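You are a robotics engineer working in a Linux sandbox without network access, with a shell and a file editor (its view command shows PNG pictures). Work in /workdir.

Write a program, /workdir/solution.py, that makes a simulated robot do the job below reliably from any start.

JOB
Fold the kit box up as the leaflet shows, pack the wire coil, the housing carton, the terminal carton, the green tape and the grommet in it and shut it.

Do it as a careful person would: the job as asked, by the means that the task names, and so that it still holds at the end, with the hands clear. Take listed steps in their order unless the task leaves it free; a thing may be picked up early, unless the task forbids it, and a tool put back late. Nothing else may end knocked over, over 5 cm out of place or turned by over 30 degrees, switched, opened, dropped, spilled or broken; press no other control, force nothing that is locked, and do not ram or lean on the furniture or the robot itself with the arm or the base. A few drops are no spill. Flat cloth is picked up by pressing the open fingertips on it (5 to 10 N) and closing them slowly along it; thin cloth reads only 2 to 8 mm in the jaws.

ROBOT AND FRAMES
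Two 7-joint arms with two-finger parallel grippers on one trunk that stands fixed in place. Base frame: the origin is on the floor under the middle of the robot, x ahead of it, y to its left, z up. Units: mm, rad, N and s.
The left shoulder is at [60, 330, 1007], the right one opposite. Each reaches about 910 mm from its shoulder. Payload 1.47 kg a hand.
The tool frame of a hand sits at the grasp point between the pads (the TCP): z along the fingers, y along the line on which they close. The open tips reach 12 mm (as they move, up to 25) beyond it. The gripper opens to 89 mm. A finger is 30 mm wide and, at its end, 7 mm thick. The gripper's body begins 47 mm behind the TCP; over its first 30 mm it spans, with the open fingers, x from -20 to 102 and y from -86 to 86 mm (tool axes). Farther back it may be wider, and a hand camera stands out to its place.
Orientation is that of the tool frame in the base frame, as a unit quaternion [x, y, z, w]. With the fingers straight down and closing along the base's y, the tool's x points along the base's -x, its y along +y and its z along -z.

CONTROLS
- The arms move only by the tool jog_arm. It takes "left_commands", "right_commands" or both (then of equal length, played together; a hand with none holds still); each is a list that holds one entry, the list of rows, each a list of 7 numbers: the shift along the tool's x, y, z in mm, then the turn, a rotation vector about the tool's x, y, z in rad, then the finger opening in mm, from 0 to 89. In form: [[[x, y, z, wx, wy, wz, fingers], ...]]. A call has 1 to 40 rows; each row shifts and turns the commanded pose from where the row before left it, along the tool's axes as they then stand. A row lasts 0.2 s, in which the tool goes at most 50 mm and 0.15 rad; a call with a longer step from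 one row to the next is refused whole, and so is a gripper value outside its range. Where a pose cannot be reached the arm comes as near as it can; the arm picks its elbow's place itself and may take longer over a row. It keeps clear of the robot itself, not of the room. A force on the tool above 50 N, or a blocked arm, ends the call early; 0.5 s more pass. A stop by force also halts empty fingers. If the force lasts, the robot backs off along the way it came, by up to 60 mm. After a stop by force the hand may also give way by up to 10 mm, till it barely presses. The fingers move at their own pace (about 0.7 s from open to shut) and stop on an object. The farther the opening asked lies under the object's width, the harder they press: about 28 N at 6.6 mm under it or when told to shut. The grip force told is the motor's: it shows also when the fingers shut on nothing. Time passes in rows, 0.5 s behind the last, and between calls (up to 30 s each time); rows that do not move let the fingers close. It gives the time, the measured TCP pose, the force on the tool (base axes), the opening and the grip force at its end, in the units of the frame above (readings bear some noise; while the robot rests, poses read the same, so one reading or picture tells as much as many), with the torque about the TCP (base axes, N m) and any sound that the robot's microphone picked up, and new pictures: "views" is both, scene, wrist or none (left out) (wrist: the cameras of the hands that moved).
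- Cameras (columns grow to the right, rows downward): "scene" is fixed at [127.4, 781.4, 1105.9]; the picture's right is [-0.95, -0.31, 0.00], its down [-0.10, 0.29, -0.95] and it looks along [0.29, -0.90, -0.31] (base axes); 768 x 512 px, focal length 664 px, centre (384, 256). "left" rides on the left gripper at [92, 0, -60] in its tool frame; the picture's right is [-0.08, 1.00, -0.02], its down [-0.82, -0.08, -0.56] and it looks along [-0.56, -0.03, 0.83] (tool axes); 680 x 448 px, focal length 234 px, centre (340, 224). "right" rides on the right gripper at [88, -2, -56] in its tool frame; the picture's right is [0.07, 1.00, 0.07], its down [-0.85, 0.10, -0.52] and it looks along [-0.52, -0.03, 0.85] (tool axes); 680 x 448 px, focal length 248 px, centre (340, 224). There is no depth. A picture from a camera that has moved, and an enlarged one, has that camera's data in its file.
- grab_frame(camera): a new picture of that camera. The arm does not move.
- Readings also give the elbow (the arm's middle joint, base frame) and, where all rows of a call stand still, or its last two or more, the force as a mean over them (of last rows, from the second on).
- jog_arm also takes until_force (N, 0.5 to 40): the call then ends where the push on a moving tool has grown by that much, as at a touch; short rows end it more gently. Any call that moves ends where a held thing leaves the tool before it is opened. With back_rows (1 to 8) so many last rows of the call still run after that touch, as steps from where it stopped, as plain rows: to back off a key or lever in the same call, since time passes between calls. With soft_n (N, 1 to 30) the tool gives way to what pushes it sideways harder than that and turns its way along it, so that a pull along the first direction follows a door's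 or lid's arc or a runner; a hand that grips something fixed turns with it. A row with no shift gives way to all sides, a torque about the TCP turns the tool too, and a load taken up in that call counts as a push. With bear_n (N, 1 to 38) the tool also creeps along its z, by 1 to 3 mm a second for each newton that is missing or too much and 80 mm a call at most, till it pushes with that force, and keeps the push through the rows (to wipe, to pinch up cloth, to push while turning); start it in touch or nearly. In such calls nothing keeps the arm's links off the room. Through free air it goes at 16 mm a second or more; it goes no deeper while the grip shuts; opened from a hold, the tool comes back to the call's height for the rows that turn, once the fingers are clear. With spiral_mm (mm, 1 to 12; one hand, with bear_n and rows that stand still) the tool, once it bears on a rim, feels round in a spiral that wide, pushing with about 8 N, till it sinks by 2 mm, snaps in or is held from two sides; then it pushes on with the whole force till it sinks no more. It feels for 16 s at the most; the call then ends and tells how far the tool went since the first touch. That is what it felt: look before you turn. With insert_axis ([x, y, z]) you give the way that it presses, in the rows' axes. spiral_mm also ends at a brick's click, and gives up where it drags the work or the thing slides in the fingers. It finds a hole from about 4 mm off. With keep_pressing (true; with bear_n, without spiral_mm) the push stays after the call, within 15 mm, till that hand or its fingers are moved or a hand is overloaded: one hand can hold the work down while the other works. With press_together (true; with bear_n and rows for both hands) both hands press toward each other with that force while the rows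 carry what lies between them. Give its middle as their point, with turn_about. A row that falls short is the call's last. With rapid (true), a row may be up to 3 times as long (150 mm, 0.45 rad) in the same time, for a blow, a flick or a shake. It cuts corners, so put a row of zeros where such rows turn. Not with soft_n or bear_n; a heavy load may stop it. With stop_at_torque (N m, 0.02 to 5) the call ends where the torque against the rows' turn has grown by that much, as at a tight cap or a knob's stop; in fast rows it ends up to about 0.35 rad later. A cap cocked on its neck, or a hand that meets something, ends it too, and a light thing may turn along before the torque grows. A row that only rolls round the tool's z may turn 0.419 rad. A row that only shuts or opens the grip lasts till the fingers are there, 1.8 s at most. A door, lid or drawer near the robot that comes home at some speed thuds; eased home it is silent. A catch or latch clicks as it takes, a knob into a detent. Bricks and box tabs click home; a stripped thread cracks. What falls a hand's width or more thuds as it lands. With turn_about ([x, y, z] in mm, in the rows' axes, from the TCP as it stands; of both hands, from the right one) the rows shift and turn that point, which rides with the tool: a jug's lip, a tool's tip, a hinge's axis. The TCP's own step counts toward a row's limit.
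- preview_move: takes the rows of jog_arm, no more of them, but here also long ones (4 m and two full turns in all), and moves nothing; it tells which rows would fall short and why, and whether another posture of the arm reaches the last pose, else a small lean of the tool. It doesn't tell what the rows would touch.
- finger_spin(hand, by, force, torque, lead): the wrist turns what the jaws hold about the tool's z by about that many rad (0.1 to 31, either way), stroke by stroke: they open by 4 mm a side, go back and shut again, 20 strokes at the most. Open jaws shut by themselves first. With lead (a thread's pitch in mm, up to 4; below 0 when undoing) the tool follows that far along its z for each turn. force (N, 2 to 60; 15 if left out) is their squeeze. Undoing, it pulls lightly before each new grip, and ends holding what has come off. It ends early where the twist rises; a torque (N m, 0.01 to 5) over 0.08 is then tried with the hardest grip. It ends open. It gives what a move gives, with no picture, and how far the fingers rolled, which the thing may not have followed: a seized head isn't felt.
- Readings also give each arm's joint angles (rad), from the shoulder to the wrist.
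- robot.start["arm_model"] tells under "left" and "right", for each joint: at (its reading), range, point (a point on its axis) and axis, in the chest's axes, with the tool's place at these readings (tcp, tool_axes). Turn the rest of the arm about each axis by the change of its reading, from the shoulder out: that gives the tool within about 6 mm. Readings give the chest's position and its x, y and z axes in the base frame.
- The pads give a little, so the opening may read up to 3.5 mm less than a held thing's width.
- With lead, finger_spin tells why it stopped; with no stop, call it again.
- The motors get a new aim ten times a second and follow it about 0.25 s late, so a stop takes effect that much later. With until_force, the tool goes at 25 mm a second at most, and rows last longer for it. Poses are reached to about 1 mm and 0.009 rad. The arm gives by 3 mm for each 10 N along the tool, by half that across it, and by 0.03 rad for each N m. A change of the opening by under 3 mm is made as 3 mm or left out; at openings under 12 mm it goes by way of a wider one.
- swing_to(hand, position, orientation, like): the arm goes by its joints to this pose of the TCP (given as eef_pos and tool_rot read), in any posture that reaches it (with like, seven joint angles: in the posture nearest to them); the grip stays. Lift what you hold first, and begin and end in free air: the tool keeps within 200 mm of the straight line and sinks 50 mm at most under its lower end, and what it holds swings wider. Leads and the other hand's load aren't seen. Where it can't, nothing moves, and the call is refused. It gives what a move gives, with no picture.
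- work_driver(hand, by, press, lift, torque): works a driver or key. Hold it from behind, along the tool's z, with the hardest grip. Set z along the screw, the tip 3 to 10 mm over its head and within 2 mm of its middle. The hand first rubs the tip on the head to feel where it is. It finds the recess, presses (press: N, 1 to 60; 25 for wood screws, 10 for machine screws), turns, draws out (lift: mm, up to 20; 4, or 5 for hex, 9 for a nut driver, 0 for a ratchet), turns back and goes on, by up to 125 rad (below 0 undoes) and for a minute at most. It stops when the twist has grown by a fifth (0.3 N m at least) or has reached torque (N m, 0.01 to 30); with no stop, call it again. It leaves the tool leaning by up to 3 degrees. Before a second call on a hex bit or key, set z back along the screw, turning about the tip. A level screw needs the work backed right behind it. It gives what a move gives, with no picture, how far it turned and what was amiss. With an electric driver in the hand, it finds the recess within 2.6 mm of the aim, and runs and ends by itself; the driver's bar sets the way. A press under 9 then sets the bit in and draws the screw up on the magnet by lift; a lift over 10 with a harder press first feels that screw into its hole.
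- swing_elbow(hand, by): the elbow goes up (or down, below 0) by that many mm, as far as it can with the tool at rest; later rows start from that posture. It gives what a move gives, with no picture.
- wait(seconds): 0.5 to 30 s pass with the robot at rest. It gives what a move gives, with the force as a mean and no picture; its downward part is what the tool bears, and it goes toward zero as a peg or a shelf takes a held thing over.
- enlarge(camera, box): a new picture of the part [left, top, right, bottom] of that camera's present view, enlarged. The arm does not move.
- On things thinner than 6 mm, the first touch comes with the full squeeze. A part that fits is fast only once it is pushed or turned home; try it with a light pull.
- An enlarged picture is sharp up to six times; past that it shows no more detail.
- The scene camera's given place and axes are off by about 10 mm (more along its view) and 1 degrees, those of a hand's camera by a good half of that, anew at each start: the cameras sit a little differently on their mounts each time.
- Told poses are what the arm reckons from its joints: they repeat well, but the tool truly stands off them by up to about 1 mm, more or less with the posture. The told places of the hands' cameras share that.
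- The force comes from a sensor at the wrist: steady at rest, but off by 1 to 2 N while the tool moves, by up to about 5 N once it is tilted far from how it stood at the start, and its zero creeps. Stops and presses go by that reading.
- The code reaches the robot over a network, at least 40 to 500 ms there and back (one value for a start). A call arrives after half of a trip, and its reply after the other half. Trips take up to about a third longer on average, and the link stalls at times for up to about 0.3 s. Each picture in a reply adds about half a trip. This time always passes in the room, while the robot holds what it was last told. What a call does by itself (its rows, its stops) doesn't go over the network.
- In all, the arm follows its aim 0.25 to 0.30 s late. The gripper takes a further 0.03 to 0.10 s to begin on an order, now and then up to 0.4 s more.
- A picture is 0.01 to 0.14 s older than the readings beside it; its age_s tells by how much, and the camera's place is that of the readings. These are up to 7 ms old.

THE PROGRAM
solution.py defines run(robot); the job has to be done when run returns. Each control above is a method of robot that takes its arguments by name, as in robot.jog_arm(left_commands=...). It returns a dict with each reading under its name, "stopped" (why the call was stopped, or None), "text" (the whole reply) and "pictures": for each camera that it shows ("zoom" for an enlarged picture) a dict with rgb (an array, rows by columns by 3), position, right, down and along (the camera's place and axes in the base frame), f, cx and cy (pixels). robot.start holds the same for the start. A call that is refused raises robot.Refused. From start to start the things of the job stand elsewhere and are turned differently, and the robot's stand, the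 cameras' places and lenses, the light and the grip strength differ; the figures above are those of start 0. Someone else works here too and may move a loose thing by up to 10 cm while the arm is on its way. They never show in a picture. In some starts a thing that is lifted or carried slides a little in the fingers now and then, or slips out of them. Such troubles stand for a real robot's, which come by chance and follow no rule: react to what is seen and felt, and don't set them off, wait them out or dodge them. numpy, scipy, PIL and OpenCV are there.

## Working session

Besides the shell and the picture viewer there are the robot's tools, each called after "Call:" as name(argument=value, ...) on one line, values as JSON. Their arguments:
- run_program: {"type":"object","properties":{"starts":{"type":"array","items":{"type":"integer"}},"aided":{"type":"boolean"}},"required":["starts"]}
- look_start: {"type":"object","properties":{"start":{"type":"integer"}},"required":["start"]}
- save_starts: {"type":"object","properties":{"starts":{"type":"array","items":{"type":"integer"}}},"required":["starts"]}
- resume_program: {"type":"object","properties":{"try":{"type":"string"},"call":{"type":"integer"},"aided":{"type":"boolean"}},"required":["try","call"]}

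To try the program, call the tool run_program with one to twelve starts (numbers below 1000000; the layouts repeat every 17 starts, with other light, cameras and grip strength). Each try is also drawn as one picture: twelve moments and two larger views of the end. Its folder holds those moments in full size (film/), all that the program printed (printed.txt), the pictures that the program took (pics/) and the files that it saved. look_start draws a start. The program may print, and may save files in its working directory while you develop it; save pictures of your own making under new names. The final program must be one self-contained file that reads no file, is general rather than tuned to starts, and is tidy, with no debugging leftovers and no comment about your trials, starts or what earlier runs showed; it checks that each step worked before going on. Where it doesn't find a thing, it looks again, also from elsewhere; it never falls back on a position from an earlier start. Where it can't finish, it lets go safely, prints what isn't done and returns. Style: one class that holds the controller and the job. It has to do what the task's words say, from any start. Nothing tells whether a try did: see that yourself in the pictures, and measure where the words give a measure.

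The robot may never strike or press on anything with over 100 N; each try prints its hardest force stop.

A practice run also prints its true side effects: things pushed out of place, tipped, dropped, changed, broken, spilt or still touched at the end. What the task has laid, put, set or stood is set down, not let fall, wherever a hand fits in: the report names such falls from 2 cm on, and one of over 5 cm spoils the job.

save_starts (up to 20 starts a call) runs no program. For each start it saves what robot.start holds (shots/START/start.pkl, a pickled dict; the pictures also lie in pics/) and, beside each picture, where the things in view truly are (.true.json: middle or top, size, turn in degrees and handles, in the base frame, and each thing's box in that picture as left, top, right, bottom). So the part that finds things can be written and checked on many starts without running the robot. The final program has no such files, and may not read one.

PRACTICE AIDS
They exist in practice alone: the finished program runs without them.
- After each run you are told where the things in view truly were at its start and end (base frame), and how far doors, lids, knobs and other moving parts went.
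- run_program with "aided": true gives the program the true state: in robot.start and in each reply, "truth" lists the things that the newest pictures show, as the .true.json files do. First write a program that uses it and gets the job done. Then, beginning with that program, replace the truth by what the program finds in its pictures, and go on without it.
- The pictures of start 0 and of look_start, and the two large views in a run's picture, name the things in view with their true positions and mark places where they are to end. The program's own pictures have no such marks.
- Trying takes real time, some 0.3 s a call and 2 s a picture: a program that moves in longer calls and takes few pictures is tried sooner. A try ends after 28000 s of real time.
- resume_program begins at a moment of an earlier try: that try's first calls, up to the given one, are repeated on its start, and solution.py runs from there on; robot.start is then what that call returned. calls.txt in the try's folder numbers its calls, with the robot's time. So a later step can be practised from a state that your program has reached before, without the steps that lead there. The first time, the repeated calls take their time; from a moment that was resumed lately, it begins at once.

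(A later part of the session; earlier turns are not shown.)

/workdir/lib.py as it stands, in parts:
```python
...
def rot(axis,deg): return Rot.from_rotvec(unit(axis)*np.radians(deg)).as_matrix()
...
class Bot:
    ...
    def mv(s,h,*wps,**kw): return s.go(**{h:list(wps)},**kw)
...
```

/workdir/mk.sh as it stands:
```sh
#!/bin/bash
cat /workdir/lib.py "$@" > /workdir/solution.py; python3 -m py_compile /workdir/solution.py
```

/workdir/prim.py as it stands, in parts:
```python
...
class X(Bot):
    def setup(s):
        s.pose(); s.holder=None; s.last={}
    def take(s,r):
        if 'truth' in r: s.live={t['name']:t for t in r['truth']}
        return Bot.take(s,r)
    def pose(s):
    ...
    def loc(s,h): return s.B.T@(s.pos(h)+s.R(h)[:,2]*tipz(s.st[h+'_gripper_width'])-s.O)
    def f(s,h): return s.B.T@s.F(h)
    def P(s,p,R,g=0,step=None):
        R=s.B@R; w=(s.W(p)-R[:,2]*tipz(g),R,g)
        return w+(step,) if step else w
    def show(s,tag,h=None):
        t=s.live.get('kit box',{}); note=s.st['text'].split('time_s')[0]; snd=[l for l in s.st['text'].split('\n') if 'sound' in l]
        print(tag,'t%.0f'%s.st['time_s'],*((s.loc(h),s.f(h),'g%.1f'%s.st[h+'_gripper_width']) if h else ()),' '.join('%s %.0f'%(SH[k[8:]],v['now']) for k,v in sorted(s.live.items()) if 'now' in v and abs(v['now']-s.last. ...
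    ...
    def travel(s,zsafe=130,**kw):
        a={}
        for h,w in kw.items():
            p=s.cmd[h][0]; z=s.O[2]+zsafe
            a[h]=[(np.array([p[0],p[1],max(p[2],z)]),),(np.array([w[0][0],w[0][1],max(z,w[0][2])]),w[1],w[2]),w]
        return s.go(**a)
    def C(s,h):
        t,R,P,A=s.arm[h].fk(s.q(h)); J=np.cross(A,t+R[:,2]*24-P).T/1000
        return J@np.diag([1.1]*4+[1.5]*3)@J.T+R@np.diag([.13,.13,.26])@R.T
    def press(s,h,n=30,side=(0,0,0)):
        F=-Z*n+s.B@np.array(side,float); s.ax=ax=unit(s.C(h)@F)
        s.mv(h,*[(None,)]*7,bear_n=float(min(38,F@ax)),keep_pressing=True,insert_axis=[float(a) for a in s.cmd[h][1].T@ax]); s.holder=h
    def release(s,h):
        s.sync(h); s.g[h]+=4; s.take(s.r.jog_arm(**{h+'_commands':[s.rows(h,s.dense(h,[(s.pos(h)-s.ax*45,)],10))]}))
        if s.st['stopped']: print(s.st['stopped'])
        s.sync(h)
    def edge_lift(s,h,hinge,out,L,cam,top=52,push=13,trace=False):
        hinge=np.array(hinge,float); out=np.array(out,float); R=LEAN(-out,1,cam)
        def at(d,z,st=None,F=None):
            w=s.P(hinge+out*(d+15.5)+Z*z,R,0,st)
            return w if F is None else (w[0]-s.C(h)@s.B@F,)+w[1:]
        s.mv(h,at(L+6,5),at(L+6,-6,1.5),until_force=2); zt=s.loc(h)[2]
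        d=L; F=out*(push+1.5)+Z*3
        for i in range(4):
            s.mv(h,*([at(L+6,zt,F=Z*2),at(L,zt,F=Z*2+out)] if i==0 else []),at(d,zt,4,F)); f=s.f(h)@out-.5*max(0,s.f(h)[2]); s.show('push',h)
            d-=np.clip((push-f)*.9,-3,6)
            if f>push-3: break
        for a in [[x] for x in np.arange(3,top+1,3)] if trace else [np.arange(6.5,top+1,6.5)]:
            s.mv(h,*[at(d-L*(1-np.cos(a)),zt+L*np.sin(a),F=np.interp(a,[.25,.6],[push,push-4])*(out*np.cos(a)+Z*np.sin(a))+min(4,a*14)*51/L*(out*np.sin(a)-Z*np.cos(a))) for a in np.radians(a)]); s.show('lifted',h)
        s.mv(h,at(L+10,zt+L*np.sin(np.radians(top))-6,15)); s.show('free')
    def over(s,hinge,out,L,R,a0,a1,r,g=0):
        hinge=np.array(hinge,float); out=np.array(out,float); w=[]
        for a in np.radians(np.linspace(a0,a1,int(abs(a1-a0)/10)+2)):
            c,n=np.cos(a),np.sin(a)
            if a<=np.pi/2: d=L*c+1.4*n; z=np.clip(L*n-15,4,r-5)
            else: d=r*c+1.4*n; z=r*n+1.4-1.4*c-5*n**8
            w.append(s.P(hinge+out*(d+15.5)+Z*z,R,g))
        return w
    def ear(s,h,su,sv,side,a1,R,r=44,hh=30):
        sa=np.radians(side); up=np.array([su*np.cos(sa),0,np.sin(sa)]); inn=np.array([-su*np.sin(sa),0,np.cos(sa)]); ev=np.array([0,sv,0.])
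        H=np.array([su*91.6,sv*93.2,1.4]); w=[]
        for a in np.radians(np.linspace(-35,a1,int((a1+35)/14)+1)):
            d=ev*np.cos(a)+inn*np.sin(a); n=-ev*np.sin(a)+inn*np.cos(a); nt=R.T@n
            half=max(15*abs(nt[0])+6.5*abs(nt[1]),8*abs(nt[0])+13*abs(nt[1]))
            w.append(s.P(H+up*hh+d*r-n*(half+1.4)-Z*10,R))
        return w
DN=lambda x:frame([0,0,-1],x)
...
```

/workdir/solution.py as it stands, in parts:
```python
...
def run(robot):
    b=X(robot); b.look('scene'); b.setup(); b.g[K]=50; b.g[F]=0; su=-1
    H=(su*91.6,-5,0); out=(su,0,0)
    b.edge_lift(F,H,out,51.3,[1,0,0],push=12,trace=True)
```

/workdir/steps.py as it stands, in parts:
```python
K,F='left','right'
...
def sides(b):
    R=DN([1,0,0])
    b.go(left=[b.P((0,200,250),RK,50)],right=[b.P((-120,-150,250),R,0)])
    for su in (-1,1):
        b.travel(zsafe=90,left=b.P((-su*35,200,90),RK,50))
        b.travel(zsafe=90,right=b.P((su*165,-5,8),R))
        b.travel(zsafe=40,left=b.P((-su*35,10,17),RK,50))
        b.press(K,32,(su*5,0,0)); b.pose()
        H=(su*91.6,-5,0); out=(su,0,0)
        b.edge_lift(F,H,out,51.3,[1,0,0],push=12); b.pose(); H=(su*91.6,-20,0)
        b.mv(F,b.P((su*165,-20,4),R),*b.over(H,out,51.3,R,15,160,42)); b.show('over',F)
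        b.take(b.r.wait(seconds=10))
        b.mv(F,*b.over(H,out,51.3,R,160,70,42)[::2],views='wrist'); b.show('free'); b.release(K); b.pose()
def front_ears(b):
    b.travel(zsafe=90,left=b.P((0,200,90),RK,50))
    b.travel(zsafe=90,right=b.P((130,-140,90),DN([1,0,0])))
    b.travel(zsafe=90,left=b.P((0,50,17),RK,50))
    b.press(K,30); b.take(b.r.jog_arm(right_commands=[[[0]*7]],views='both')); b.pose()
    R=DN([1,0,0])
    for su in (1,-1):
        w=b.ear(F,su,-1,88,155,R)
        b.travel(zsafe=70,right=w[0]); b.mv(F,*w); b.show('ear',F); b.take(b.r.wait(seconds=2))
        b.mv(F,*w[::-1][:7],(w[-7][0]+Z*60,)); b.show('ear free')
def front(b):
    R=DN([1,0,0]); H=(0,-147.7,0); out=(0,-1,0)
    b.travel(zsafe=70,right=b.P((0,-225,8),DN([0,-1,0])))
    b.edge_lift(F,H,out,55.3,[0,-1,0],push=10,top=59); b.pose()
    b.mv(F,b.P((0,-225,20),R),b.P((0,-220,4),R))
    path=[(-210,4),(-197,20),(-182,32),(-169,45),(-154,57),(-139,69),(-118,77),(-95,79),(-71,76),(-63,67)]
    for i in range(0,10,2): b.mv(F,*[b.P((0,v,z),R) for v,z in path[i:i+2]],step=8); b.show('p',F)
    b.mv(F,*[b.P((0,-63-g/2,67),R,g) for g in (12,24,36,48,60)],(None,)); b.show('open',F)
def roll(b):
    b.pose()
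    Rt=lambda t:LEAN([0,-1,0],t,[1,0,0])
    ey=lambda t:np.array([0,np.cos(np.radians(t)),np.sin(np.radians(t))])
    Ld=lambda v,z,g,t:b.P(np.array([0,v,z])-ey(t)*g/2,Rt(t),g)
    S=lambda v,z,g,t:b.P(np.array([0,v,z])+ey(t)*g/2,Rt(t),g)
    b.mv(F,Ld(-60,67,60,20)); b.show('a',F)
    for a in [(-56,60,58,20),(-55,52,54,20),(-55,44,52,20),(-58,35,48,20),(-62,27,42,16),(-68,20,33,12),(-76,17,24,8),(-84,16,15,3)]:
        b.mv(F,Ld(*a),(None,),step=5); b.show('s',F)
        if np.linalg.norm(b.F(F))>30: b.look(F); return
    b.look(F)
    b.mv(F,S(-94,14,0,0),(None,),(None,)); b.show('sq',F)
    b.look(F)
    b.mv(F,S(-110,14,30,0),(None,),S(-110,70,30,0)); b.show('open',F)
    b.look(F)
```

Call:
resume_program(try="029_start6", call=5, aided=true)

```text
start 6: the program ran to its end; ended at 33 s after 22 calls; force stops 0; side effects: kit box is still touched; picture: runs/030_start6/film.png
truly, at the start (base frame, mm): kit box middle [480.0, -121.0, 743.0], turned -10.0 degrees; wire coil middle [689.0, -198.0, 750.0]; kit box inside top [480.0, -120.0, 744.0], turned -10.0 degrees; housing carton middle [555.0, 378.0, 756.0], turned 58.0 degrees; terminal carton middle [589.0, -448.0, 755.0], turned 42.0 degrees; green tape middle [369.0, -362.0, 750.0], turned 28.0 degrees; grommet middle [632.0, 497.0, 754.0], turned 156.0 degrees; kit box front wall middle [458.0, -242.0, 743.0], turned to -0.0 degrees (shut 90.0, open 0.0); kit box left front ear middle [343.0, -221.0, 743.0], turned to -0.0 degrees (shut 90.0, open 0.0); kit box wall top middle [453.0, -270.0, 743.0], turned to -0.0 degrees (shut 90.0, open 0.0); kit box inner wall middle [448.0, -298.0, 743.0], turned to 0.0 degrees (shut 90.0, open 0.0); kit box left side middle [364.0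, -100.0, 743.0], turned to 0.0 degrees (shut 90.0, open 0.0); kit box left lid wing middle [418.0, 137.0, 743.0], turned to 0.0 degrees (shut 90.0, open 0.0); kit box left back ear middle [386.0, 19.0, 743.0], turned to 0.0 degrees (shut 90.0, open 0.0); kit box right front ear middle [573.0, -263.0, 743.0], turned to -0.0 degrees (shut 90.0, open 0.0); kit box right side middle [595.0, -142.0, 743.0], turned to 0.0 degrees (shut 90.0, open 0.0)
truly, at the end (base frame, mm): kit box middle [482.0, -121.0, 743.0], turned -10.0 degrees; wire coil middle [689.0, -198.0, 750.0]; kit box inside top [482.0, -120.0, 744.0], turned -10.0 degrees; housing carton middle [555.0, 378.0, 756.0], turned 58.0 degrees; terminal carton middle [589.0, -448.0, 755.0], turned 42.0 degrees; green tape middle [369.0, -362.0, 750.0], turned 28.0 degrees; grommet middle [632.0, 497.0, 754.0], turned 156.0 degrees; kit box left side middle [367.0, -101.0, 743.0], turned to 0.0 degrees (shut 90.0, open 0.0); kit box right side middle [598.0, -142.0, 743.0], turned to 0.0 degrees (shut 90.0, open 0.0); kit box back wall middle [504.0, -1.0, 743.0], turned to 0.0 degrees (shut 90.0, open 0.0); kit box right back ear middle [619.0, -22.0, 743.0], turned to 0.1 degrees (shut 90.0, open 0.0); kit box left front ear middle [346.0, -222.0, 743.0], turned to 0.0 degrees (shut 90.0, open 0.0); kit box left back ear middle [388.0, 19.0, 743.0], turned to 0.0 degrees (shut 90.0, open 0.0); kit box front wall middle [461.0, -242.0, 743.0], turned to 0.0 degrees (shut 90.0, open 0.0); kit box right front ear middle [576.0, -262.0, 743.0], turned to 0.0 degrees (shut 90.0, open 0.0); kit box wall top middle [456.0, -270.0, 743.0], turned to -0.0 degrees (shut 90.0, open 0.0)
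truly, parts that move: kit box front wall turns from 90 (shut) to 0 (open) degrees: -0 at the start, -0 to -0 on the way, 0 at the end; kit box left front ear turns from 90 (shut) to 0 (open) degrees: -0 at the start, -0 to -0 on the way, 0 at the end; kit box wall top turns from 90 (shut) to 0 (open) degrees: -0 at the start, -0 to -0 on the way, -0 at the end; kit box inner wall turns from 90 (shut) to 0 (open) degrees: 0 at the start, 0 to 0 on the way, 0 at the end; kit box left side turns from 90 (shut) to 0 (open) degrees: 0 at the start, 0 to 13.3 on the way, 0 at the end; kit box left lid wing turns from 90 (shut) to 0 (open) degrees: 0 at the start, 0 to 0 on the way, 0 at the end; kit box left back ear turns from 90 (shut) to 0 (open) degrees: 0 at the start, 0 to 0 on the way, 0 at the end; kit box right front ear turns from 90 (shut) to 0 (open) degrees: -0 at the start, -0 to -0 on the way, 0 at the end
push t17 [-156.7   -5.1    1.8] [-8.1 -0.8  2.2] g0.0 
push t18 [-154.9   -5.4    1.4] [-14.5  -0.4   4.7] g0.0 
lifted t19 [-154.8   -5.5    3.7] [-11.8   0.4  -0.6] g0.0 LS 2
lifted t20 [-154.6   -5.4    5.8] [-11.7   0.3  -0.4] g0.0 LS 5
lifted t21 [-153.8   -5.4    9.1] [-10.7   0.9  -1.3] g0.0 LS 8
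lifted t22 [-153.4   -5.5   11.1] [-11.2   1.   -2.1] g0.0 LS 11
lifted t22 [-152.9   -5.5   13.4] [-11.6  -0.1  -2.3] g0.0 LS 13
lifted t23 [-145.    -3.8   19.3] [-0.1 -0.  -0.1] g0.0 LS 0
lifted t24 [-144.4   -4.    22.4] [ 0.1 -0.1  0.4] g0.0 
lifted t25 [-143.4   -3.8   24.8] [ 0.2 -0.2  0.2] g0.0 
lifted t26 [-142.9   -4.4   26.7] [ 0.4 -0.1 -0.1] g0.0 
lifted t26 [-141.8   -4.3   28.1] [ 0.1 -0.2  0.3] g0.0 
lifted t27 [-141.3   -3.9   30.7] [ 0.3 -0.   0.1] g0.0 
lifted t28 [-139.2   -4.6   33. ] [ 0.2  0.3 -0.1] g0.0 
lifted t29 [-138.3   -4.3   34.8] [0.2 0.1 0.3] g0.0 
lifted t30 [-137.1   -4.7   36. ] [0.1 0.3 0.1] g0.0 
lifted t30 [-135.1   -4.3   37.7] [0.2 0.2 0.2] g0.0 
lifted t31 [-133.7   -4.8   39.7] [ 0.1 -0.2  0. ] g0.0 
lifted t32 [-131.2   -5.1   40.9] [ 0.2 -0.2  0. ] g0.0 
free t34
```

```bash
cd /workdir
sed -i 's/\[.25,.6\],\[push,push-4\]/[.3,.8],[push,push*.6]/' prim.py; sed -i 's/push=12); b.pose()/push=20); b.pose()/; s/b.press(K,32,(su\*5,0,0))/b.press(K,36,(su*8,0,0))/' steps.py
python3 - <<'E'
s=open('steps.py').read()
s=s.replace("b.show('over',F)\n        b.take","b.show('over',F); assert np.linalg.norm(b.F(F))>3\n        b.take")
open('steps.py','w').write(s)
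E
cat > exp/r.py <<'E'
def run(robot):
    b=X(robot); b.setup()
    sides(b); front_ears(b); front(b); roll(b)
E
./mk.sh prim.py steps.py exp/r.py
```

```text
(no output)
```

Call:
run_program(starts=[6], aided=true)

```text
start 6: the program ran to its end; ended at 19 s after 8 calls; force stops 1, the hardest at 50 N; side effects: kit box is still touched; picture: runs/031_start6/film.png
truly, at the start (base frame, mm): kit box middle [480.0, -121.0, 743.0], turned -10.0 degrees; wire coil middle [689.0, -198.0, 750.0]; kit box inside top [480.0, -120.0, 744.0], turned -10.0 degrees; housing carton middle [555.0, 378.0, 756.0], turned 58.0 degrees; terminal carton middle [589.0, -448.0, 755.0], turned 42.0 degrees; green tape middle [369.0, -362.0, 750.0], turned 28.0 degrees; grommet middle [632.0, 497.0, 754.0], turned 156.0 degrees; kit box front wall middle [458.0, -242.0, 743.0], turned to -0.0 degrees (shut 90.0, open 0.0); kit box left front ear middle [343.0, -221.0, 743.0], turned to -0.0 degrees (shut 90.0, open 0.0); kit box wall top middle [453.0, -270.0, 743.0], turned to -0.0 degrees (shut 90.0, open 0.0); kit box inner wall middle [448.0, -298.0, 743.0], turned to 0.0 degrees (shut 90.0, open 0.0); kit box left side middle [364.0, -100.0, 743.0], turned to 0.0 degrees (shut 90.0, open 0.0); kit box left lid wing middle [418.0, 137.0, 743.0], turned to 0.0 degrees (shut 90.0, open 0.0); kit box left back ear middle [386.0, 19.0, 743.0], turned to 0.0 degrees (shut 90.0, open 0.0); kit box right front ear middle [573.0, -263.0, 743.0], turned to -0.0 degrees (shut 90.0, open 0.0); kit box right side middle [595.0, -142.0, 743.0], turned to 0.0 degrees (shut 90.0, open 0.0)
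truly, at the end (base frame, mm): kit box middle [485.0, -121.0, 743.0], turned -10.0 degrees; wire coil middle [689.0, -198.0, 750.0]; kit box inside top [485.0, -120.0, 744.0], turned -10.0 degrees; housing carton middle [555.0, 378.0, 756.0], turned 58.0 degrees; terminal carton middle [589.0, -448.0, 755.0], turned 42.0 degrees; green tape middle [369.0, -362.0, 750.0], turned 28.0 degrees; grommet middle [632.0, 497.0, 754.0], turned 156.0 degrees; kit box left side middle [369.0, -101.0, 743.0], turned to 0.4 degrees (shut 90.0, open 0.0); kit box right side middle [600.0, -142.0, 743.0], turned to 0.0 degrees (shut 90.0, open 0.0); kit box back wall middle [506.0, -1.0, 743.0], turned to 0.0 degrees (shut 90.0, open 0.0); kit box left front ear middle [348.0, -222.0, 743.0], turned to 0.0 degrees (shut 90.0, open 0.0); kit box left back ear middle [391.0, 19.0, 743.0], turned to 0.0 degrees (shut 90.0, open 0.0); kit box right back ear middle [621.0, -22.0, 743.0], turned to 0.0 degrees (shut 90.0, open 0.0); kit box front wall middle [463.0, -242.0, 743.0], turned to 0.1 degrees (shut 90.0, open 0.0); kit box right front ear middle [579.0, -262.0, 743.0], turned to 0.0 degrees (shut 90.0, open 0.0); kit box wall top middle [458.0, -270.0, 743.0], turned to 0.0 degrees (shut 90.0, open 0.0)
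truly, parts that move: kit box front wall turns from 90 (shut) to 0 (open) degrees: -0 at the start, -0 to 0.1 on the way, 0.1 at the end; kit box left front ear turns from 90 (shut) to 0 (open) degrees: -0 at the start, -0 to -0 on the way, 0 at the end; kit box wall top turns from 90 (shut) to 0 (open) degrees: -0 at the start, -0 to -0 on the way, 0 at the end; kit box inner wall turns from 90 (shut) to 0 (open) degrees: 0 at the start, 0 to 0 on the way, 0 at the end; kit box left side turns from 90 (shut) to 0 (open) degrees: 0 at the start, 0 to 0.4 on the way, 0.4 at the end; kit box left lid wing turns from 90 (shut) to 0 (open) degrees: 0 at the start, 0 to 0 on the way, 0 at the end; kit box left back ear turns from 90 (shut) to 0 (open) degrees: 0 at the start, 0 to 0 on the way, 0 at the end; kit box right front ear turns from 90 (shut) to 0 (open) degrees: -0 at the start, -0 to -0 on the way, 0 at the end
long way round right
push t18 [-157.    -4.7    1.8] [-16.7  -1.9   4.5] g0.0 
SHORT right [-7.8  0.2 -2.4] []
```

```bash
cd /workdir && python3 - <<'E'
s=open('prim.py').read()
a=s.index("    def edge_lift("); b=s.index("    def over(")
s=s[:a]+'''    def edge_lift(s,h,hinge,out,L,cam,top=52,push=13,trace=False):
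        hinge=np.array(hinge,float); out=np.array(out,float); e=np.cross(Z,out); g=50; half=g/2+4
        def at(d,z,k,yaw,roll,F=0*Z,st=None):
            T=rot(Z,yaw)@rot(out,roll)@rot(e,-1)
            w=s.P(hinge+out*d+Z*z+e*half*k+T@(out*15.5-e*half*k),T@DN(cam),g,st)
            return (w[0]-s.C(h)@s.B@F,)+w[1:]
        s.mv(h,at(L+6,5,1,3.5,-1),at(L+6,-6,1,3.5,-1,st=1.5),until_force=2); zt=s.loc(h)[2]-.8
        d=L; F=out*(push+1.5)+Z*3
        for i in range(4):
            s.mv(h,*([at(L+6,zt,1,3.5,-1,Z*2),at(L,zt,1,3.5,-1,Z*2+out)] if i==0 else []),at(d,zt,1,3.5,-1,F,4)); f=s.f(h)@out-.4*max(0,s.f(h)[2]); s.show('push',h)
            d-=np.clip((push-f)*.7,-3,6)
            if f>push-4: break
        F=out*push-Z
        w=[at(d,zt+3,1,3.5,1,F),at(d-.3,zt+6.5,1,3.5,5.5,F),at(d-.3,zt+6.5,1,0,5.5,F),at(d-.3,zt+1,-1,-3.5,5.5,F)]
        for a in np.radians(np.arange(14,top+1,6.3)):
            w.append(at(d-L*(1-np.cos(a)),zt+L*np.sin(a)-np.interp(a,[.3,.9],[5.5,12]),-1,-3.5,5.5,out*np.interp(a,[.35,.9],[push,4])-Z*np.interp(a,[.3,.6],[2,0])))
        for c in [[x] for x in w] if trace else [w]: s.mv(h,*c); s.show('lifted',h)
'''+s[b:]
open('prim.py','w').write(s)
s=open('steps.py').read()
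s=s.replace("b.press(K,36,(su*8,0,0))","b.press(K,30,(su*5,0,0))").replace("push=20); b.pose()","push=12,trace=True)").replace("b.P((su*165,-5,8),R)","b.P((su*167,-5,8),R,50)")
s=s.replace("b.mv(F,b.P((su*165,-20,4),R),*b.over(H,out,51.3,R,15,160,42))","b.mv(F,*b.over(H,out,51.3,R,55,160,42))")
s=s.replace("b.P((0,-225,8),DN([0,-1,0]))","b.P((0,-227,8),DN([0,-1,0]),50)").replace("push=10,top=59); b.pose()","push=9,top=59,trace=True); b.pose()").replace("b.mv(F,b.P((0,-225,20),R),b.P((0,-220,4),R))","b.mv(F,b.P((0,-225,30),DN([0,-1,0])),b.P((0,-225,20),R),b.P((0,-220,4),R))")
open('steps.py','w').write(s)
E
./mk.sh prim.py steps.py exp/r.py
```

```text
(no output)
```

Call:
run_program(starts=[6], aided=true)

```text
start 6: the program ran to its end; ended at 58 s after 31 calls; force stops 0; side effects: kit box is still touched; kit box left side is still touched; picture: runs/032_start6/film.png
truly, at the start (base frame, mm): kit box middle [480.0, -121.0, 743.0], turned -10.0 degrees; wire coil middle [689.0, -198.0, 750.0]; kit box inside top [480.0, -120.0, 744.0], turned -10.0 degrees; housing carton middle [555.0, 378.0, 756.0], turned 58.0 degrees; terminal carton middle [589.0, -448.0, 755.0], turned 42.0 degrees; green tape middle [369.0, -362.0, 750.0], turned 28.0 degrees; grommet middle [632.0, 497.0, 754.0], turned 156.0 degrees; kit box front wall middle [458.0, -242.0, 743.0], turned to -0.0 degrees (shut 90.0, open 0.0); kit box left front ear middle [343.0, -221.0, 743.0], turned to -0.0 degrees (shut 90.0, open 0.0); kit box wall top middle [453.0, -270.0, 743.0], turned to -0.0 degrees (shut 90.0, open 0.0); kit box inner wall middle [448.0, -298.0, 743.0], turned to 0.0 degrees (shut 90.0, open 0.0); kit box left side middle [364.0,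 -100.0, 743.0], turned to 0.0 degrees (shut 90.0, open 0.0); kit box left lid wing middle [418.0, 137.0, 743.0], turned to 0.0 degrees (shut 90.0, open 0.0); kit box left back ear middle [386.0, 19.0, 743.0], turned to 0.0 degrees (shut 90.0, open 0.0); kit box right front ear middle [573.0, -263.0, 743.0], turned to -0.0 degrees (shut 90.0, open 0.0); kit box right side middle [595.0, -142.0, 743.0], turned to 0.0 degrees (shut 90.0, open 0.0)
truly, at the end (base frame, mm): kit box middle [486.0, -125.0, 743.0], turned -8.0 degrees; wire coil middle [692.0, -192.0, 750.0]; kit box inside top [486.0, -124.0, 744.0], turned -8.0 degrees; housing carton middle [555.0, 378.0, 756.0], turned 58.0 degrees; terminal carton middle [589.0, -448.0, 755.0], turned 42.0 degrees; green tape middle [369.0, -362.0, 750.0], turned 28.0 degrees; grommet middle [632.0, 497.0, 754.0], turned 156.0 degrees; kit box right side middle [602.0, -141.0, 743.0], turned to 0.1 degrees (shut 90.0, open 0.0); kit box left side middle [393.0, -113.0, 768.0], turned to 85.0 degrees (shut 90.0, open 0.0); kit box back wall middle [502.0, -4.0, 743.0], turned to 0.0 degrees (shut 90.0, open 0.0); kit box left back ear middle [398.0, 7.0, 767.0], turned to -23.1 degrees (shut 90.0, open 0.0); kit box right front ear middle [585.0, -263.0, 743.0], turned to 0.0 degrees (shut 90.0, open 0.0); kit box right back ear middle [618.0, -21.0, 743.0], turned to 0.1 degrees (shut 90.0, open 0.0); kit box front wall middle [469.0, -247.0, 743.0], turned to 0.0 degrees (shut 90.0, open 0.0); kit box left front ear middle [365.0, -230.0, 767.0], turned to -23.1 degrees (shut 90.0, open 0.0); kit box wall top middle [465.0, -275.0, 743.0], turned to -0.0 degrees (shut 90.0, open 0.0)
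truly, parts that move: kit box front wall turns from 90 (shut) to 0 (open) degrees: -0 at the start, -0 to -0 on the way, 0 at the end; kit box left front ear turns from 90 (shut) to 0 (open) degrees: -0 at the start, -46.3 to -0 on the way, -23.1 at the end; kit box wall top turns from 90 (shut) to 0 (open) degrees: -0 at the start, -0 to -0 on the way, -0 at the end; kit box inner wall turns from 90 (shut) to 0 (open) degrees: 0 at the start, 0 to 0 on the way, 0 at the end; kit box left side turns from 90 (shut) to 0 (open) degrees: 0 at the start, 0 to 151.2 on the way, 85 at the end; kit box left lid wing turns from 90 (shut) to 0 (open) degrees: 0 at the start, 0 to 0 on the way, -0 at the end; kit box left back ear turns from 90 (shut) to 0 (open) degrees: 0 at the start, -46.2 to 0 on the way, -23.1 at the end; kit box right front ear turns from 90 (shut) to 0 (open) degrees: -0 at the start, -0 to -0 on the way, 0 at the end
long way round right
push t17 [-158.5   -5.4    1.6] [-9.  -0.   2.7] g49.7 
push t18 [-158.3   -5.6    1.5] [-13.6   0.2   4. ] g49.7 
lifted t19 [-156.8   -5.9    3.3] [-10.3  -1.5  -0.2] g50.0 LS 3
lifted t20 [-156.4   -6.2    4.6] [-10.4  -2.1  -0.4] g50.0 LS 6
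lifted t20 [-155.    -5.3    4.9] [-11.5  -1.6  -0.1] g50.0 
lifted t21 [-156.2   -4.2    4.8] [-9.4 -1.5 -1.1] g49.3 
lifted t22 [-155.4   -4.3   10.2] [-9.2 -1.1 -2.7] g49.7 LS 13
lifted t23 [-154.3   -4.1   14.7] [-10.6  -1.3  -2.2] g49.3 LS 18
lifted t24 [-153.    -4.    18.1] [-10.4  -1.8  -1.4] g49.3 LS 22
lifted t25 [-150.9   -3.7   22.2] [-10.8  -1.4  -0.4] g49.7 LS 28
lifted t25 [-149.    -4.    25.1] [-12.3  -0.9   1.6] g49.7 LS 31
lifted t26 [-146.    -2.7   29.4] [-13.6  -0.9   4. ] g49.7 LS 38
lifted t27 [-141.6   -1.3   33.6] [-12.9   0.9   6.1] g50.4 LS 45
over t30 [-71.5 -18.1  23.9] [-12.8  -4.4  19.4] g0.0 lbe -17 lfe -17 LS 144 box [ 6. -4.  2.] -8.0 0
free t42 lbe -23 lfe -23 LS 90 box [ 7. -4.  2.] -8.0 0
push t56 [154.2  -2.3  12.1] [ 0.5 -0.2  2.7] g50.4 LS 85
push t57 [147.8  -2.4  10.6] [0.3 0.1 0.3] g50.0 
SHORT right [ 2.7 -0.4  3.5] []
```

```bash
cd /workdir
python3 - <<'E'
s=open('steps.py').read()
s=s.replace("b.P((su*167,-5,8),R,50)","b.P((su*167,10+15*su,8),R,50)").replace("H=(su*91.6,-5,0)","H=(su*91.6,10+15*su,0)").replace("push=12,trace=True); H=(su*91.6,-20,0)","push=12); H=(su*91.6,-5,0)").replace("55,160,42))","55,156,42))").replace("R,160,70","R,156,70")
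open('steps.py','w').write(s)
E
./mk.sh prim.py steps.py exp/r.py
```

```text
(no output)
```

Call:
run_program(starts=[6], aided=true)

```text
start 6: the program ran to its end; ended at 139 s after 65 calls; force stops 0; side effects: kit box is still touched; kit box front is still touched; kit box inner is still touched; picture: runs/033_start6/film.png
truly, at the start (base frame, mm): kit box middle [480.0, -121.0, 743.0], turned -10.0 degrees; wire coil middle [689.0, -198.0, 750.0]; kit box inside top [480.0, -120.0, 744.0], turned -10.0 degrees; housing carton middle [555.0, 378.0, 756.0], turned 58.0 degrees; terminal carton middle [589.0, -448.0, 755.0], turned 42.0 degrees; green tape middle [369.0, -362.0, 750.0], turned 28.0 degrees; grommet middle [632.0, 497.0, 754.0], turned 156.0 degrees; kit box front wall middle [458.0, -242.0, 743.0], turned to -0.0 degrees (shut 90.0, open 0.0); kit box left front ear middle [343.0, -221.0, 743.0], turned to -0.0 degrees (shut 90.0, open 0.0); kit box wall top middle [453.0, -270.0, 743.0], turned to -0.0 degrees (shut 90.0, open 0.0); kit box inner wall middle [448.0, -298.0, 743.0], turned to 0.0 degrees (shut 90.0, open 0.0); kit box left side middle [364.0, -100.0, 743.0], turned to 0.0 degrees (shut 90.0, open 0.0); kit box left lid wing middle [418.0, 137.0, 743.0], turned to 0.0 degrees (shut 90.0, open 0.0); kit box left back ear middle [386.0, 19.0, 743.0], turned to 0.0 degrees (shut 90.0, open 0.0); kit box right front ear middle [573.0, -263.0, 743.0], turned to -0.0 degrees (shut 90.0, open 0.0); kit box right side middle [595.0, -142.0, 743.0], turned to 0.0 degrees (shut 90.0, open 0.0)
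truly, at the end (base frame, mm): kit box middle [493.0, -125.0, 743.0], turned -9.0 degrees; wire coil middle [689.0, -198.0, 750.0]; kit box inside top [493.0, -123.0, 744.0], turned -9.0 degrees; housing carton middle [555.0, 378.0, 756.0], turned 58.0 degrees; terminal carton middle [589.0, -448.0, 755.0], turned 42.0 degrees; green tape middle [369.0, -362.0, 750.0], turned 28.0 degrees; grommet middle [632.0, 497.0, 754.0], turned 156.0 degrees; kit box wall top middle [478.0, -216.0, 797.0], turned to 31.7 degrees (shut 90.0, open 0.0); kit box inner wall middle [482.0, -189.0, 797.0], turned to 61.5 degrees (shut 90.0, open 0.0); kit box front wall middle [478.0, -219.0, 768.0], turned to 93.2 degrees (shut 90.0, open 0.0); kit box back wall middle [513.0, -4.0, 743.0], turned to 0.0 degrees (shut 90.0, open 0.0); kit box right front ear middle [549.0, -214.0, 772.0], turned to 118.5 degrees (shut 90.0, open 0.0); kit box right back ear middle [610.0, -21.0, 768.0], turned to -7.5 degrees (shut 90.0, open 0.0); kit box right side middle [587.0, -140.0, 768.0], turned to 82.1 degrees (shut 90.0, open 0.0); kit box left back ear middle [404.0, 13.0, 760.0], turned to -0.8 degrees (shut 90.0, open 0.0); kit box left side middle [384.0, -107.0, 760.0], turned to 42.6 degrees (shut 90.0, open 0.0)
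truly, parts that move: kit box front wall turns from 90 (shut) to 0 (open) degrees: -0 at the start, -0 to 95.2 on the way, 93.2 at the end; kit box left front ear turns from 90 (shut) to 0 (open) degrees: -0 at the start, -9.2 to -0 on the way, -1.5 at the end; kit box wall top turns from 90 (shut) to 0 (open) degrees: -0 at the start, -0 to 35 on the way, 31.7 at the end; kit box inner wall turns from 90 (shut) to 0 (open) degrees: 0 at the start, 0 to 61.5 on the way, 61.5 at the end; kit box left side turns from 90 (shut) to 0 (open) degrees: 0 at the start, 0 to 139 on the way, 42.6 at the end; kit box left lid wing turns from 90 (shut) to 0 (open) degrees: 0 at the start, 0 to 0 on the way, 0 at the end; kit box left back ear turns from 90 (shut) to 0 (open) degrees: 0 at the start, -9.2 to 0 on the way, -0.8 at the end; kit box right front ear turns from 90 (shut) to 0 (open) degrees: -0 at the start, -20.3 to 152.8 on the way, 118.5 at the end
long way round right
push t17 [-158.6   -5.3    1.7] [-8.1  0.4  2.1] g49.7 
push t18 [-156.4   -6.1    1.6] [-13.1  -0.5   3.9] g50.0 
lifted t21 [-141.5   -2.4   32.7] [-12.7   0.2   4.8] g50.0 LS 42 box [4. 1. 2.] -10.0 0
over t24 [-74.4  -2.4  26.6] [-21.2  -6.2  17.7] g0.0 lbe -4 lfe -4 LS 137 box [ 7. -2.  2.] -9.0 0
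free t36 lbe -1 lfe -1 LS 98 box [ 6. -1.  2.] -9.0 0
push t50 [159.5  28.3   2. ] [11.2  0.3  5.7] g50.4 LS 82
lifted t52 [142.9  25.2  36.7] [10.3  0.6  3.9] g50.4 RS 47
over t56 [76.2 -4.3 28.4] [ 6.5 -0.8 11.6] g0.0 rbe -8 rfe -8 RS 139 box [-3. -2.  2.] -9.0 0
free t68 RS 85 box [-3. -2.  2.] -9.0 0
ear t83 [ 57.8 -59.9  21.8] [-0.  -0.6  0. ] g0.0 rfe 153 RS 82
ear free t89 rfe 86
ear t95 [-57.1 -60.4  21.1] [0.5 0.2 0.6] g0.0 LS 43
ear free t100 
push t107 [   1.9 -220.1    1.4] [-0.8 -9.   3.1] g50.0 
lifted t108 [   2.5 -219.9    4. ] [ -0.1 -10.1   0.5] g50.0 
lifted t109 [   2.2 -219.5    5.3] [ 0.1 -9.8  0.2] g50.0 FW 2
lifted t110 [   1.  -217.8    5.3] [ 0.  -9.8  0.4] g49.7 
lifted t110 [   0.7 -218.8    5.1] [ 0.6 -9.4  0.2] g50.0 
lifted t111 [   0.2 -217.8   12.8] [  0.7 -10.1   1.3] g50.0 FW 4 in 4 top 4
lifted t112 [  -0.  -216.5   18. ] [ -0.4 -11.4   1.6] g50.0 in 6 top 6
lifted t113 [   0.2 -215.    22.6] [ -0.2 -11.9   2.1] g50.0 in 8 top 9
lifted t114 [   0.3 -213.2   26.7] [  0.5 -12.8   3.1] g50.0 in 11 top 11
lifted t115 [   0.3 -210.    29.8] [  0.5 -12.4   3.8] g50.0 FW 1 in 15 top 18
lifted t116 [   0.2 -205.6   34.4] [ -0.5 -11.7   5.8] g50.4 in 19 top 24
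lifted t116 [  -0.  -199.8   37.6] [-1.1 -9.1  5.6] g50.4 in 28
lifted t117 [   0.4 -193.9   40.3] [ 0.1 -6.2  3.7] g50.4 in 35 top 25
p t122 [   1.8 -200.9   21.6] [ 0.4 -7.1  4.6] g0.0 in 29 top 19
p t124 [   1.8 -170.2   45.4] [-0.1 -3.4  1.7] g0.0 FW 11 in 48 top 27
p t126 [   1.1 -139.4   69.3] [ 0.3 -2.9  1.2] g0.0 FW 40 in 45
p t128 [  0.8 -94.2  79.5] [ 0.3 -1.5  1.3] g0.0 FW 77 in 36 top 21
p t129 [  0.6 -63.4  68.3] [ 0.8 -2.7  3.1] g0.0 FW 95 in 43 rfe 132 RS 80 top 27
open t131 [  0.7 -91.4  69.1] [-0.5  1.1  4.4] g59.8 FW 92 in 47 rfe 99
a t133 [  0.7 -88.   57.8] [-0.2 -1.2  3.6] g59.8 in 45 rfe 107
s t134 [  0.8 -83.2  52.2] [-0.9 -1.4  3.7] g57.0 FW 94 in 49 rfe 118 top 32
s t135 [  1.  -78.6  48.6] [-3.1  0.5 12. ] g56.0 in 52 top 35
s t137 [  1.3 -74.9  46.6] [-7.8  3.4 22.2] g55.6 in 56 top 33
s t138 [  0.9 -72.5  44.9] [-11.3   6.5  33.6] g53.9 in 61 RS 82 top 32
```

```bash
cd /workdir && python3 - <<'E'
s=open('prim.py').read()
a=s.index("    def edge_lift("); b=s.index("    def ear(")
s=s[:a]+'''    def edge_lift(s,h,edge,out,cam,push=12):
        edge=np.array(edge,float); out=np.array(out,float); e=np.cross(Z,out); g=50; half=g/2+4
        def at(d,z,F=0*Z,k=-1,yaw=-3.5,roll=5.5,st=None,g=g):
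            T=rot(Z,yaw)@rot(out,roll)@rot(e,-1)
            w=s.P(edge+out*d+Z*z+e*half*k+T@(out*15.5-e*half*k),T@DN(cam),g,st)
            return (w[0]-s.C(h)@s.B@F,)+w[1:]
        A=dict(k=1,yaw=3.5,roll=-1)
        s.mv(h,at(6,5,**A),at(6,-6,st=1.5,**A),until_force=2); edge[2]=s.loc(h)[2]-.8
        d=0; F=out*(push+1.5)+Z*3
        for i in range(4):
            s.mv(h,*([at(6,0,Z*2,**A),at(0,0,Z*2+out,**A)] if i==0 else []),at(d,0,F,st=4,**A)); f=s.f(h)@out-.4*max(0,s.f(h)[2])
            d-=np.clip((push-f)*.7,-3,6)
            if f>push-4: break
        s.show('push %.1f'%d,h); edge+=out*d; F=out*push-Z
        return at,[at(0,3,F,1,3.5,1),at(-.3,6.5,F,1,3.5),at(-.3,6.5,F,1,0),at(-.3,1,F)]
    def fold(s,h,edge,out,L,cam,top,hold,loads,push=12,shift=0):
        out=np.array(out,float); at,w=s.edge_lift(h,edge,out,cam,push); r=L-10
        for a in np.radians(np.arange(14,53,7.5)):
            w.append(at(-L*(1-np.cos(a)),L*np.sin(a)-np.interp(a,[.3,.9],[5.5,9]),out*np.interp(a,[.3,.9],[push,3])-Z*np.interp(a,[.3,.6],[2,1])))
        def on(deg):
            a=np.radians(deg); c,n=np.cos(a),np.sin(a); F=(out*n-Z*c)*np.interp(deg,*loads); t=np.interp(deg,[52,85],[1,0])
            d,z=(L*c+1.4*n,L*n-10) if deg<=90 else (r*c+1.4*n,r*n+1.4-1.4*c)
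            return at(d-L,z,F,-t,-3.5*t,5.5*t,g=50*t if t>.25 else 0)
        s.mv(h,*w,*map(on,np.linspace(60,top,int((top-60)/9)+1))); s.show('over',h); assert np.linalg.norm(s.F(h))>2
        s.take(s.r.wait(seconds=hold)); s.show('held',h)
        s.mv(h,*[at(r*np.cos(a)+6*np.sin(a)-L,r*np.sin(a)+2-6*np.cos(a),0*Z,0,0,0,g=0) for a in np.radians(np.linspace(top-10,90,5))],at(25-L,r,0*Z,0,0,0,g=0),at(25-L,75,0*Z,0,0,0,g=0),views='wrist'); s.show('free')
'''+s[b:]
s=s.replace("z=s.O[2]+zsafe","z=s.O[2]+zsafe+24")
open('prim.py','w').write(s)
s=open('steps.py').read()
a=s.index("        H=(su*91.6,10+15"); b=s.index("def front_ears")
s=s[:a]+'''        b.fold(F,(su*142.9,10+15*su,0),(su,0,0),51.3,[1,0,0],149,10,([130,140,150],[4,10,19]))
        b.release(K); b.pose()
'''+s[b:]
s=s.replace("zsafe=90","zsafe=70").replace("zsafe=40","zsafe=20")
a=s.index("def front(b)"); b=s.index("def roll")
s=s[:a]+'''def front(b):
    R=DN([1,0,0]); out=np.array([0,-1.,0])
    b.travel(zsafe=70,right=b.P((0,-227,8),DN([0,-1,0]),50))
    at,w=b.edge_lift(F,(0,-203,0),out,[0,-1,0],push=8)
    b.mv(F,*w)
    for v,z,f in [(-201.7,9.5,6),(-197.7,23,4.5),(-190.6,36,3.5),(-178.7,49,3),(-162.4,60,3)]:
        b.mv(F,at(-203-v,z,out*f,st=8)); b.show('p',F)
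    for v,z,t,g in [(-143.6,70,.5,25),(-123.5,82,0,0),(-100,85.5,0,0),(-77,82.5,0,0),(-63,74.5,0,0),(-58.5,66,0,0)]:
        b.mv(F,at(-203-v,z,out*2*t+(out+2*Z)*(1-t),-t,-3.5*t,5.5*t,8,g)); b.show('p',F)
    b.pose(); b.mv(F,b.P((0,-63,64),R)); b.show('turn',F)
    b.mv(F,*[b.P((0,-63-g/2,64),R,g) for g in (12,24,36,48,60)],(None,)); b.show('open',F)
'''+s[b:]
s=s.replace("Ld(-60,67,60,20)","Ld(-60,64,60,20)")
open('steps.py','w').write(s)
E
./mk.sh prim.py steps.py exp/r.py
```

```text
(no output)
```

Call:
run_program(starts=[6], aided=true)

```text
start 6: the program ran to its end; ended at 139 s after 67 calls; force stops 0; side effects: kit box is still touched; kit box inner is still touched; picture: runs/034_start6/film.png
truly, at the start (base frame, mm): kit box middle [480.0, -121.0, 743.0], turned -10.0 degrees; wire coil middle [689.0, -198.0, 750.0]; kit box inside top [480.0, -120.0, 744.0], turned -10.0 degrees; housing carton middle [555.0, 378.0, 756.0], turned 58.0 degrees; terminal carton middle [589.0, -448.0, 755.0], turned 42.0 degrees; green tape middle [369.0, -362.0, 750.0], turned 28.0 degrees; grommet middle [632.0, 497.0, 754.0], turned 156.0 degrees; kit box front wall middle [458.0, -242.0, 743.0], turned to -0.0 degrees (shut 90.0, open 0.0); kit box left front ear middle [343.0, -221.0, 743.0], turned to -0.0 degrees (shut 90.0, open 0.0); kit box wall top middle [453.0, -270.0, 743.0], turned to -0.0 degrees (shut 90.0, open 0.0); kit box inner wall middle [448.0, -298.0, 743.0], turned to 0.0 degrees (shut 90.0, open 0.0); kit box left side middle [364.0, -100.0, 743.0], turned to 0.0 degrees (shut 90.0, open 0.0); kit box left lid wing middle [418.0, 137.0, 743.0], turned to 0.0 degrees (shut 90.0, open 0.0); kit box left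 back ear middle [386.0, 19.0, 743.0], turned to 0.0 degrees (shut 90.0, open 0.0); kit box right front ear middle [573.0, -263.0, 743.0], turned to -0.0 degrees (shut 90.0, open 0.0); kit box right side middle [595.0, -142.0, 743.0], turned to 0.0 degrees (shut 90.0, open 0.0)
truly, at the end (base frame, mm): kit box middle [491.0, -120.0, 743.0], turned -8.0 degrees; wire coil middle [689.0, -198.0, 750.0]; kit box inside top [492.0, -119.0, 744.0], turned -8.0 degrees; housing carton middle [555.0, 378.0, 756.0], turned 58.0 degrees; terminal carton middle [589.0, -448.0, 755.0], turned 42.0 degrees; green tape middle [369.0, -362.0, 750.0], turned 28.0 degrees; grommet middle [632.0, 497.0, 754.0], turned 156.0 degrees; kit box inner wall middle [478.0, -215.0, 800.0], turned to 40.0 degrees (shut 90.0, open 0.0); kit box wall top middle [474.0, -240.0, 789.0], turned to 62.4 degrees (shut 90.0, open 0.0); kit box back wall middle [509.0, 1.0, 743.0], turned to 0.0 degrees (shut 90.0, open 0.0); kit box front wall middle [476.0, -229.0, 765.0], turned to 58.5 degrees (shut 90.0, open 0.0); kit box left front ear middle [413.0, -205.0, 771.0], turned to 85.3 degrees (shut 90.0, open 0.0); kit box right front ear middle [539.0, -222.0, 768.0], turned to 88.9 degrees (shut 90.0, open 0.0); kit box left back ear middle [416.0, 14.0, 768.0], turned to -0.4 degrees (shut 90.0, open 0.0); kit box right side middle [582.0, -133.0, 768.0], turned to 90.0 degrees (shut 90.0, open 0.0); kit box left side middle [398.0, -107.0, 768.0], turned to 83.7 degrees (shut 90.0, open 0.0)
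truly, parts that move: kit box front wall turns from 90 (shut) to 0 (open) degrees: -0 at the start, -0 to 90.5 on the way, 58.5 at the end; kit box left front ear turns from 90 (shut) to 0 (open) degrees: -0 at the start, -13 to 151.9 on the way, 85.3 at the end; kit box wall top turns from 90 (shut) to 0 (open) degrees: -0 at the start, -0 to 97.1 on the way, 62.4 at the end; kit box inner wall turns from 90 (shut) to 0 (open) degrees: 0 at the start, 0 to 70.7 on the way, 40 at the end; kit box left side turns from 90 (shut) to 0 (open) degrees: 0 at the start, 0 to 140.8 on the way, 83.7 at the end; kit box left lid wing turns from 90 (shut) to 0 (open) degrees: 0 at the start, 0 to 0 on the way, 0 at the end; kit box left back ear turns from 90 (shut) to 0 (open) degrees: 0 at the start, -13 to 0.1 on the way, -0.4 at the end; kit box right front ear turns from 90 (shut) to 0 (open) degrees: -0 at the start, -75.4 to 156 on the way, 88.9 at the end
long way round right
push -4.2 t18 [-156.8   -6.3    1.7] [-12.2   0.3   3.5] g49.7 
over t22 [-72.8  -2.5  28.3] [-26.3  -5.6  22. ] g0.0 lbe -8 lfe -8 LS 140 box [ 3. -0.  2.] -9.0 0
held t33 [-71.9  -1.3  27.3] [-24.   -3.4  19.4] g0.0 lbe -13 lfe -13 box [4. 1. 2.] -9.0 0
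free t35 lbe -0 lfe -0 LS 106 box [4. 1. 2.] -9.0 0
push -2.2 t50 [159.1  27.9   2.2] [15.7  1.3  4.4] g50.4 LS 81
over t55 [74.6 25.9 27.5] [13.  -1.2 21.5] g0.0 rbe -18 rfe -18 RS 145
held t65 [68.8 25.9 18.2] [10.5  0.9 10.9] g0.0 rbe -75 rfe -75 RS 160
free t66 rbe -42 rfe -42 RS 111
ear t83 [ 59.2 -60.9  22.5] [-0.4 -0.1  0.5] g0.0 rfe 156 RS 88
ear free t89 rfe 89
ear t94 [-56.8 -61.1  22.7] [ 0.7 -0.4  0.3] g0.0 lfe 152
ear free t99 lfe 85
push -0.5 t106 [   3.1 -220.     1.5] [-0.7 -8.8  3.9] g50.0 
p t108 [   1.2 -218.3   13.3] [ 1.1 -5.4  0.3] g49.7 FW 5 in 3 top 3
p t109 [   1.1 -214.9   27.5] [ 0.9 -5.4  0.4] g50.0 FW 9 in 6 top 7
p t110 [   0.8 -208.5   40.9] [ 1.4 -7.7  2. ] g49.7 FW 12 in 12 top 13
p t112 [   1.2 -196.2   53.8] [-0.5 -5.5  2.6] g50.0 in 15 top 30
p t113 [   1.  -178.5   64.2] [ 0.8 -3.3  1.4] g50.0 top 48
p t114 [   0.3 -158.9   70.8] [ 0.2 -2.8  1.3] g24.8 FW 21 top 59
p t115 [   0.6 -137.9   82.1] [ 0.3 -2.2  0.8] g0.0 FW 36 in 11 top 62
p t116 [   0.8 -114.5   85.7] [-0.5 -2.   1.9] g0.0 FW 52 top 64
p t118 [  0.4 -91.   82.7] [-0.1 -1.3  2.1] g0.0 FW 68 top 66
p t119 [  0.7 -76.9  74.6] [-0.1 -0.9  2.8] g0.0 FW 76 lfe 90 top 71
p t120 [  0.6 -71.7  67.3] [-0.3  0.4  4.6] g0.0 FW 79 lfe 96 top 76
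turn t121 [  1.5 -70.1  66.7] [ 1.5 -0.6  2.6] g0.0 FW 82 lfe 98 LS 83
open t124 [ -1.2 -92.5  66.8] [1.2 0.7 3. ] g59.8 in 9 lfe 90
a t125 [ -0.4 -88.7  55.5] [ 0.8 -0.1  2.2] g59.8 FW 84 lfe 92 top 73
s t127 [ -0.2 -83.3  52. ] [-0.  -0.4  2.6] g57.0 FW 88 lfe 97 LS 86
s t128 [  0.1 -80.6  45.1] [-0.9 -0.3  3.2] g54.2 in 11 LS 88 rfe 91 top 81
s t129 [  0.3 -79.   38.1] [-1.6  0.4  3.7] g52.1 LS 90 top 91
s t130 [  0.8 -79.8  31.4] [-1.4  1.   6.7] g48.6 in 17 lfe 94 RS 90 top 96
s t131 [  1.4 -81.5  25.4] [-0.1  0.8  5. ] g42.3 in 33 lfe 91
s t133 [  1.3 -84.3  20.5] [1.8 1.  0. ] g33.2 in 50 lfe 90
s t135 [  1.5 -87.5  18.4] [-1.4  3.4  6.4] g25.9 in 62
s t136 [  1.6 -87.8  19.3] [1.3 7.8 2.5] g25.2 
sq t137 [  1.6 -87.7  19.7] [-1.7  9.6  8.1] g25.5 FW 90 in 71 top 90
open t139 [ -0.5 -92.9  71.1] [ 0.5 -0.1  0.3] g30.1 FW 58 in 40 lfe 85 LS 84 rfe 89 top 62
```

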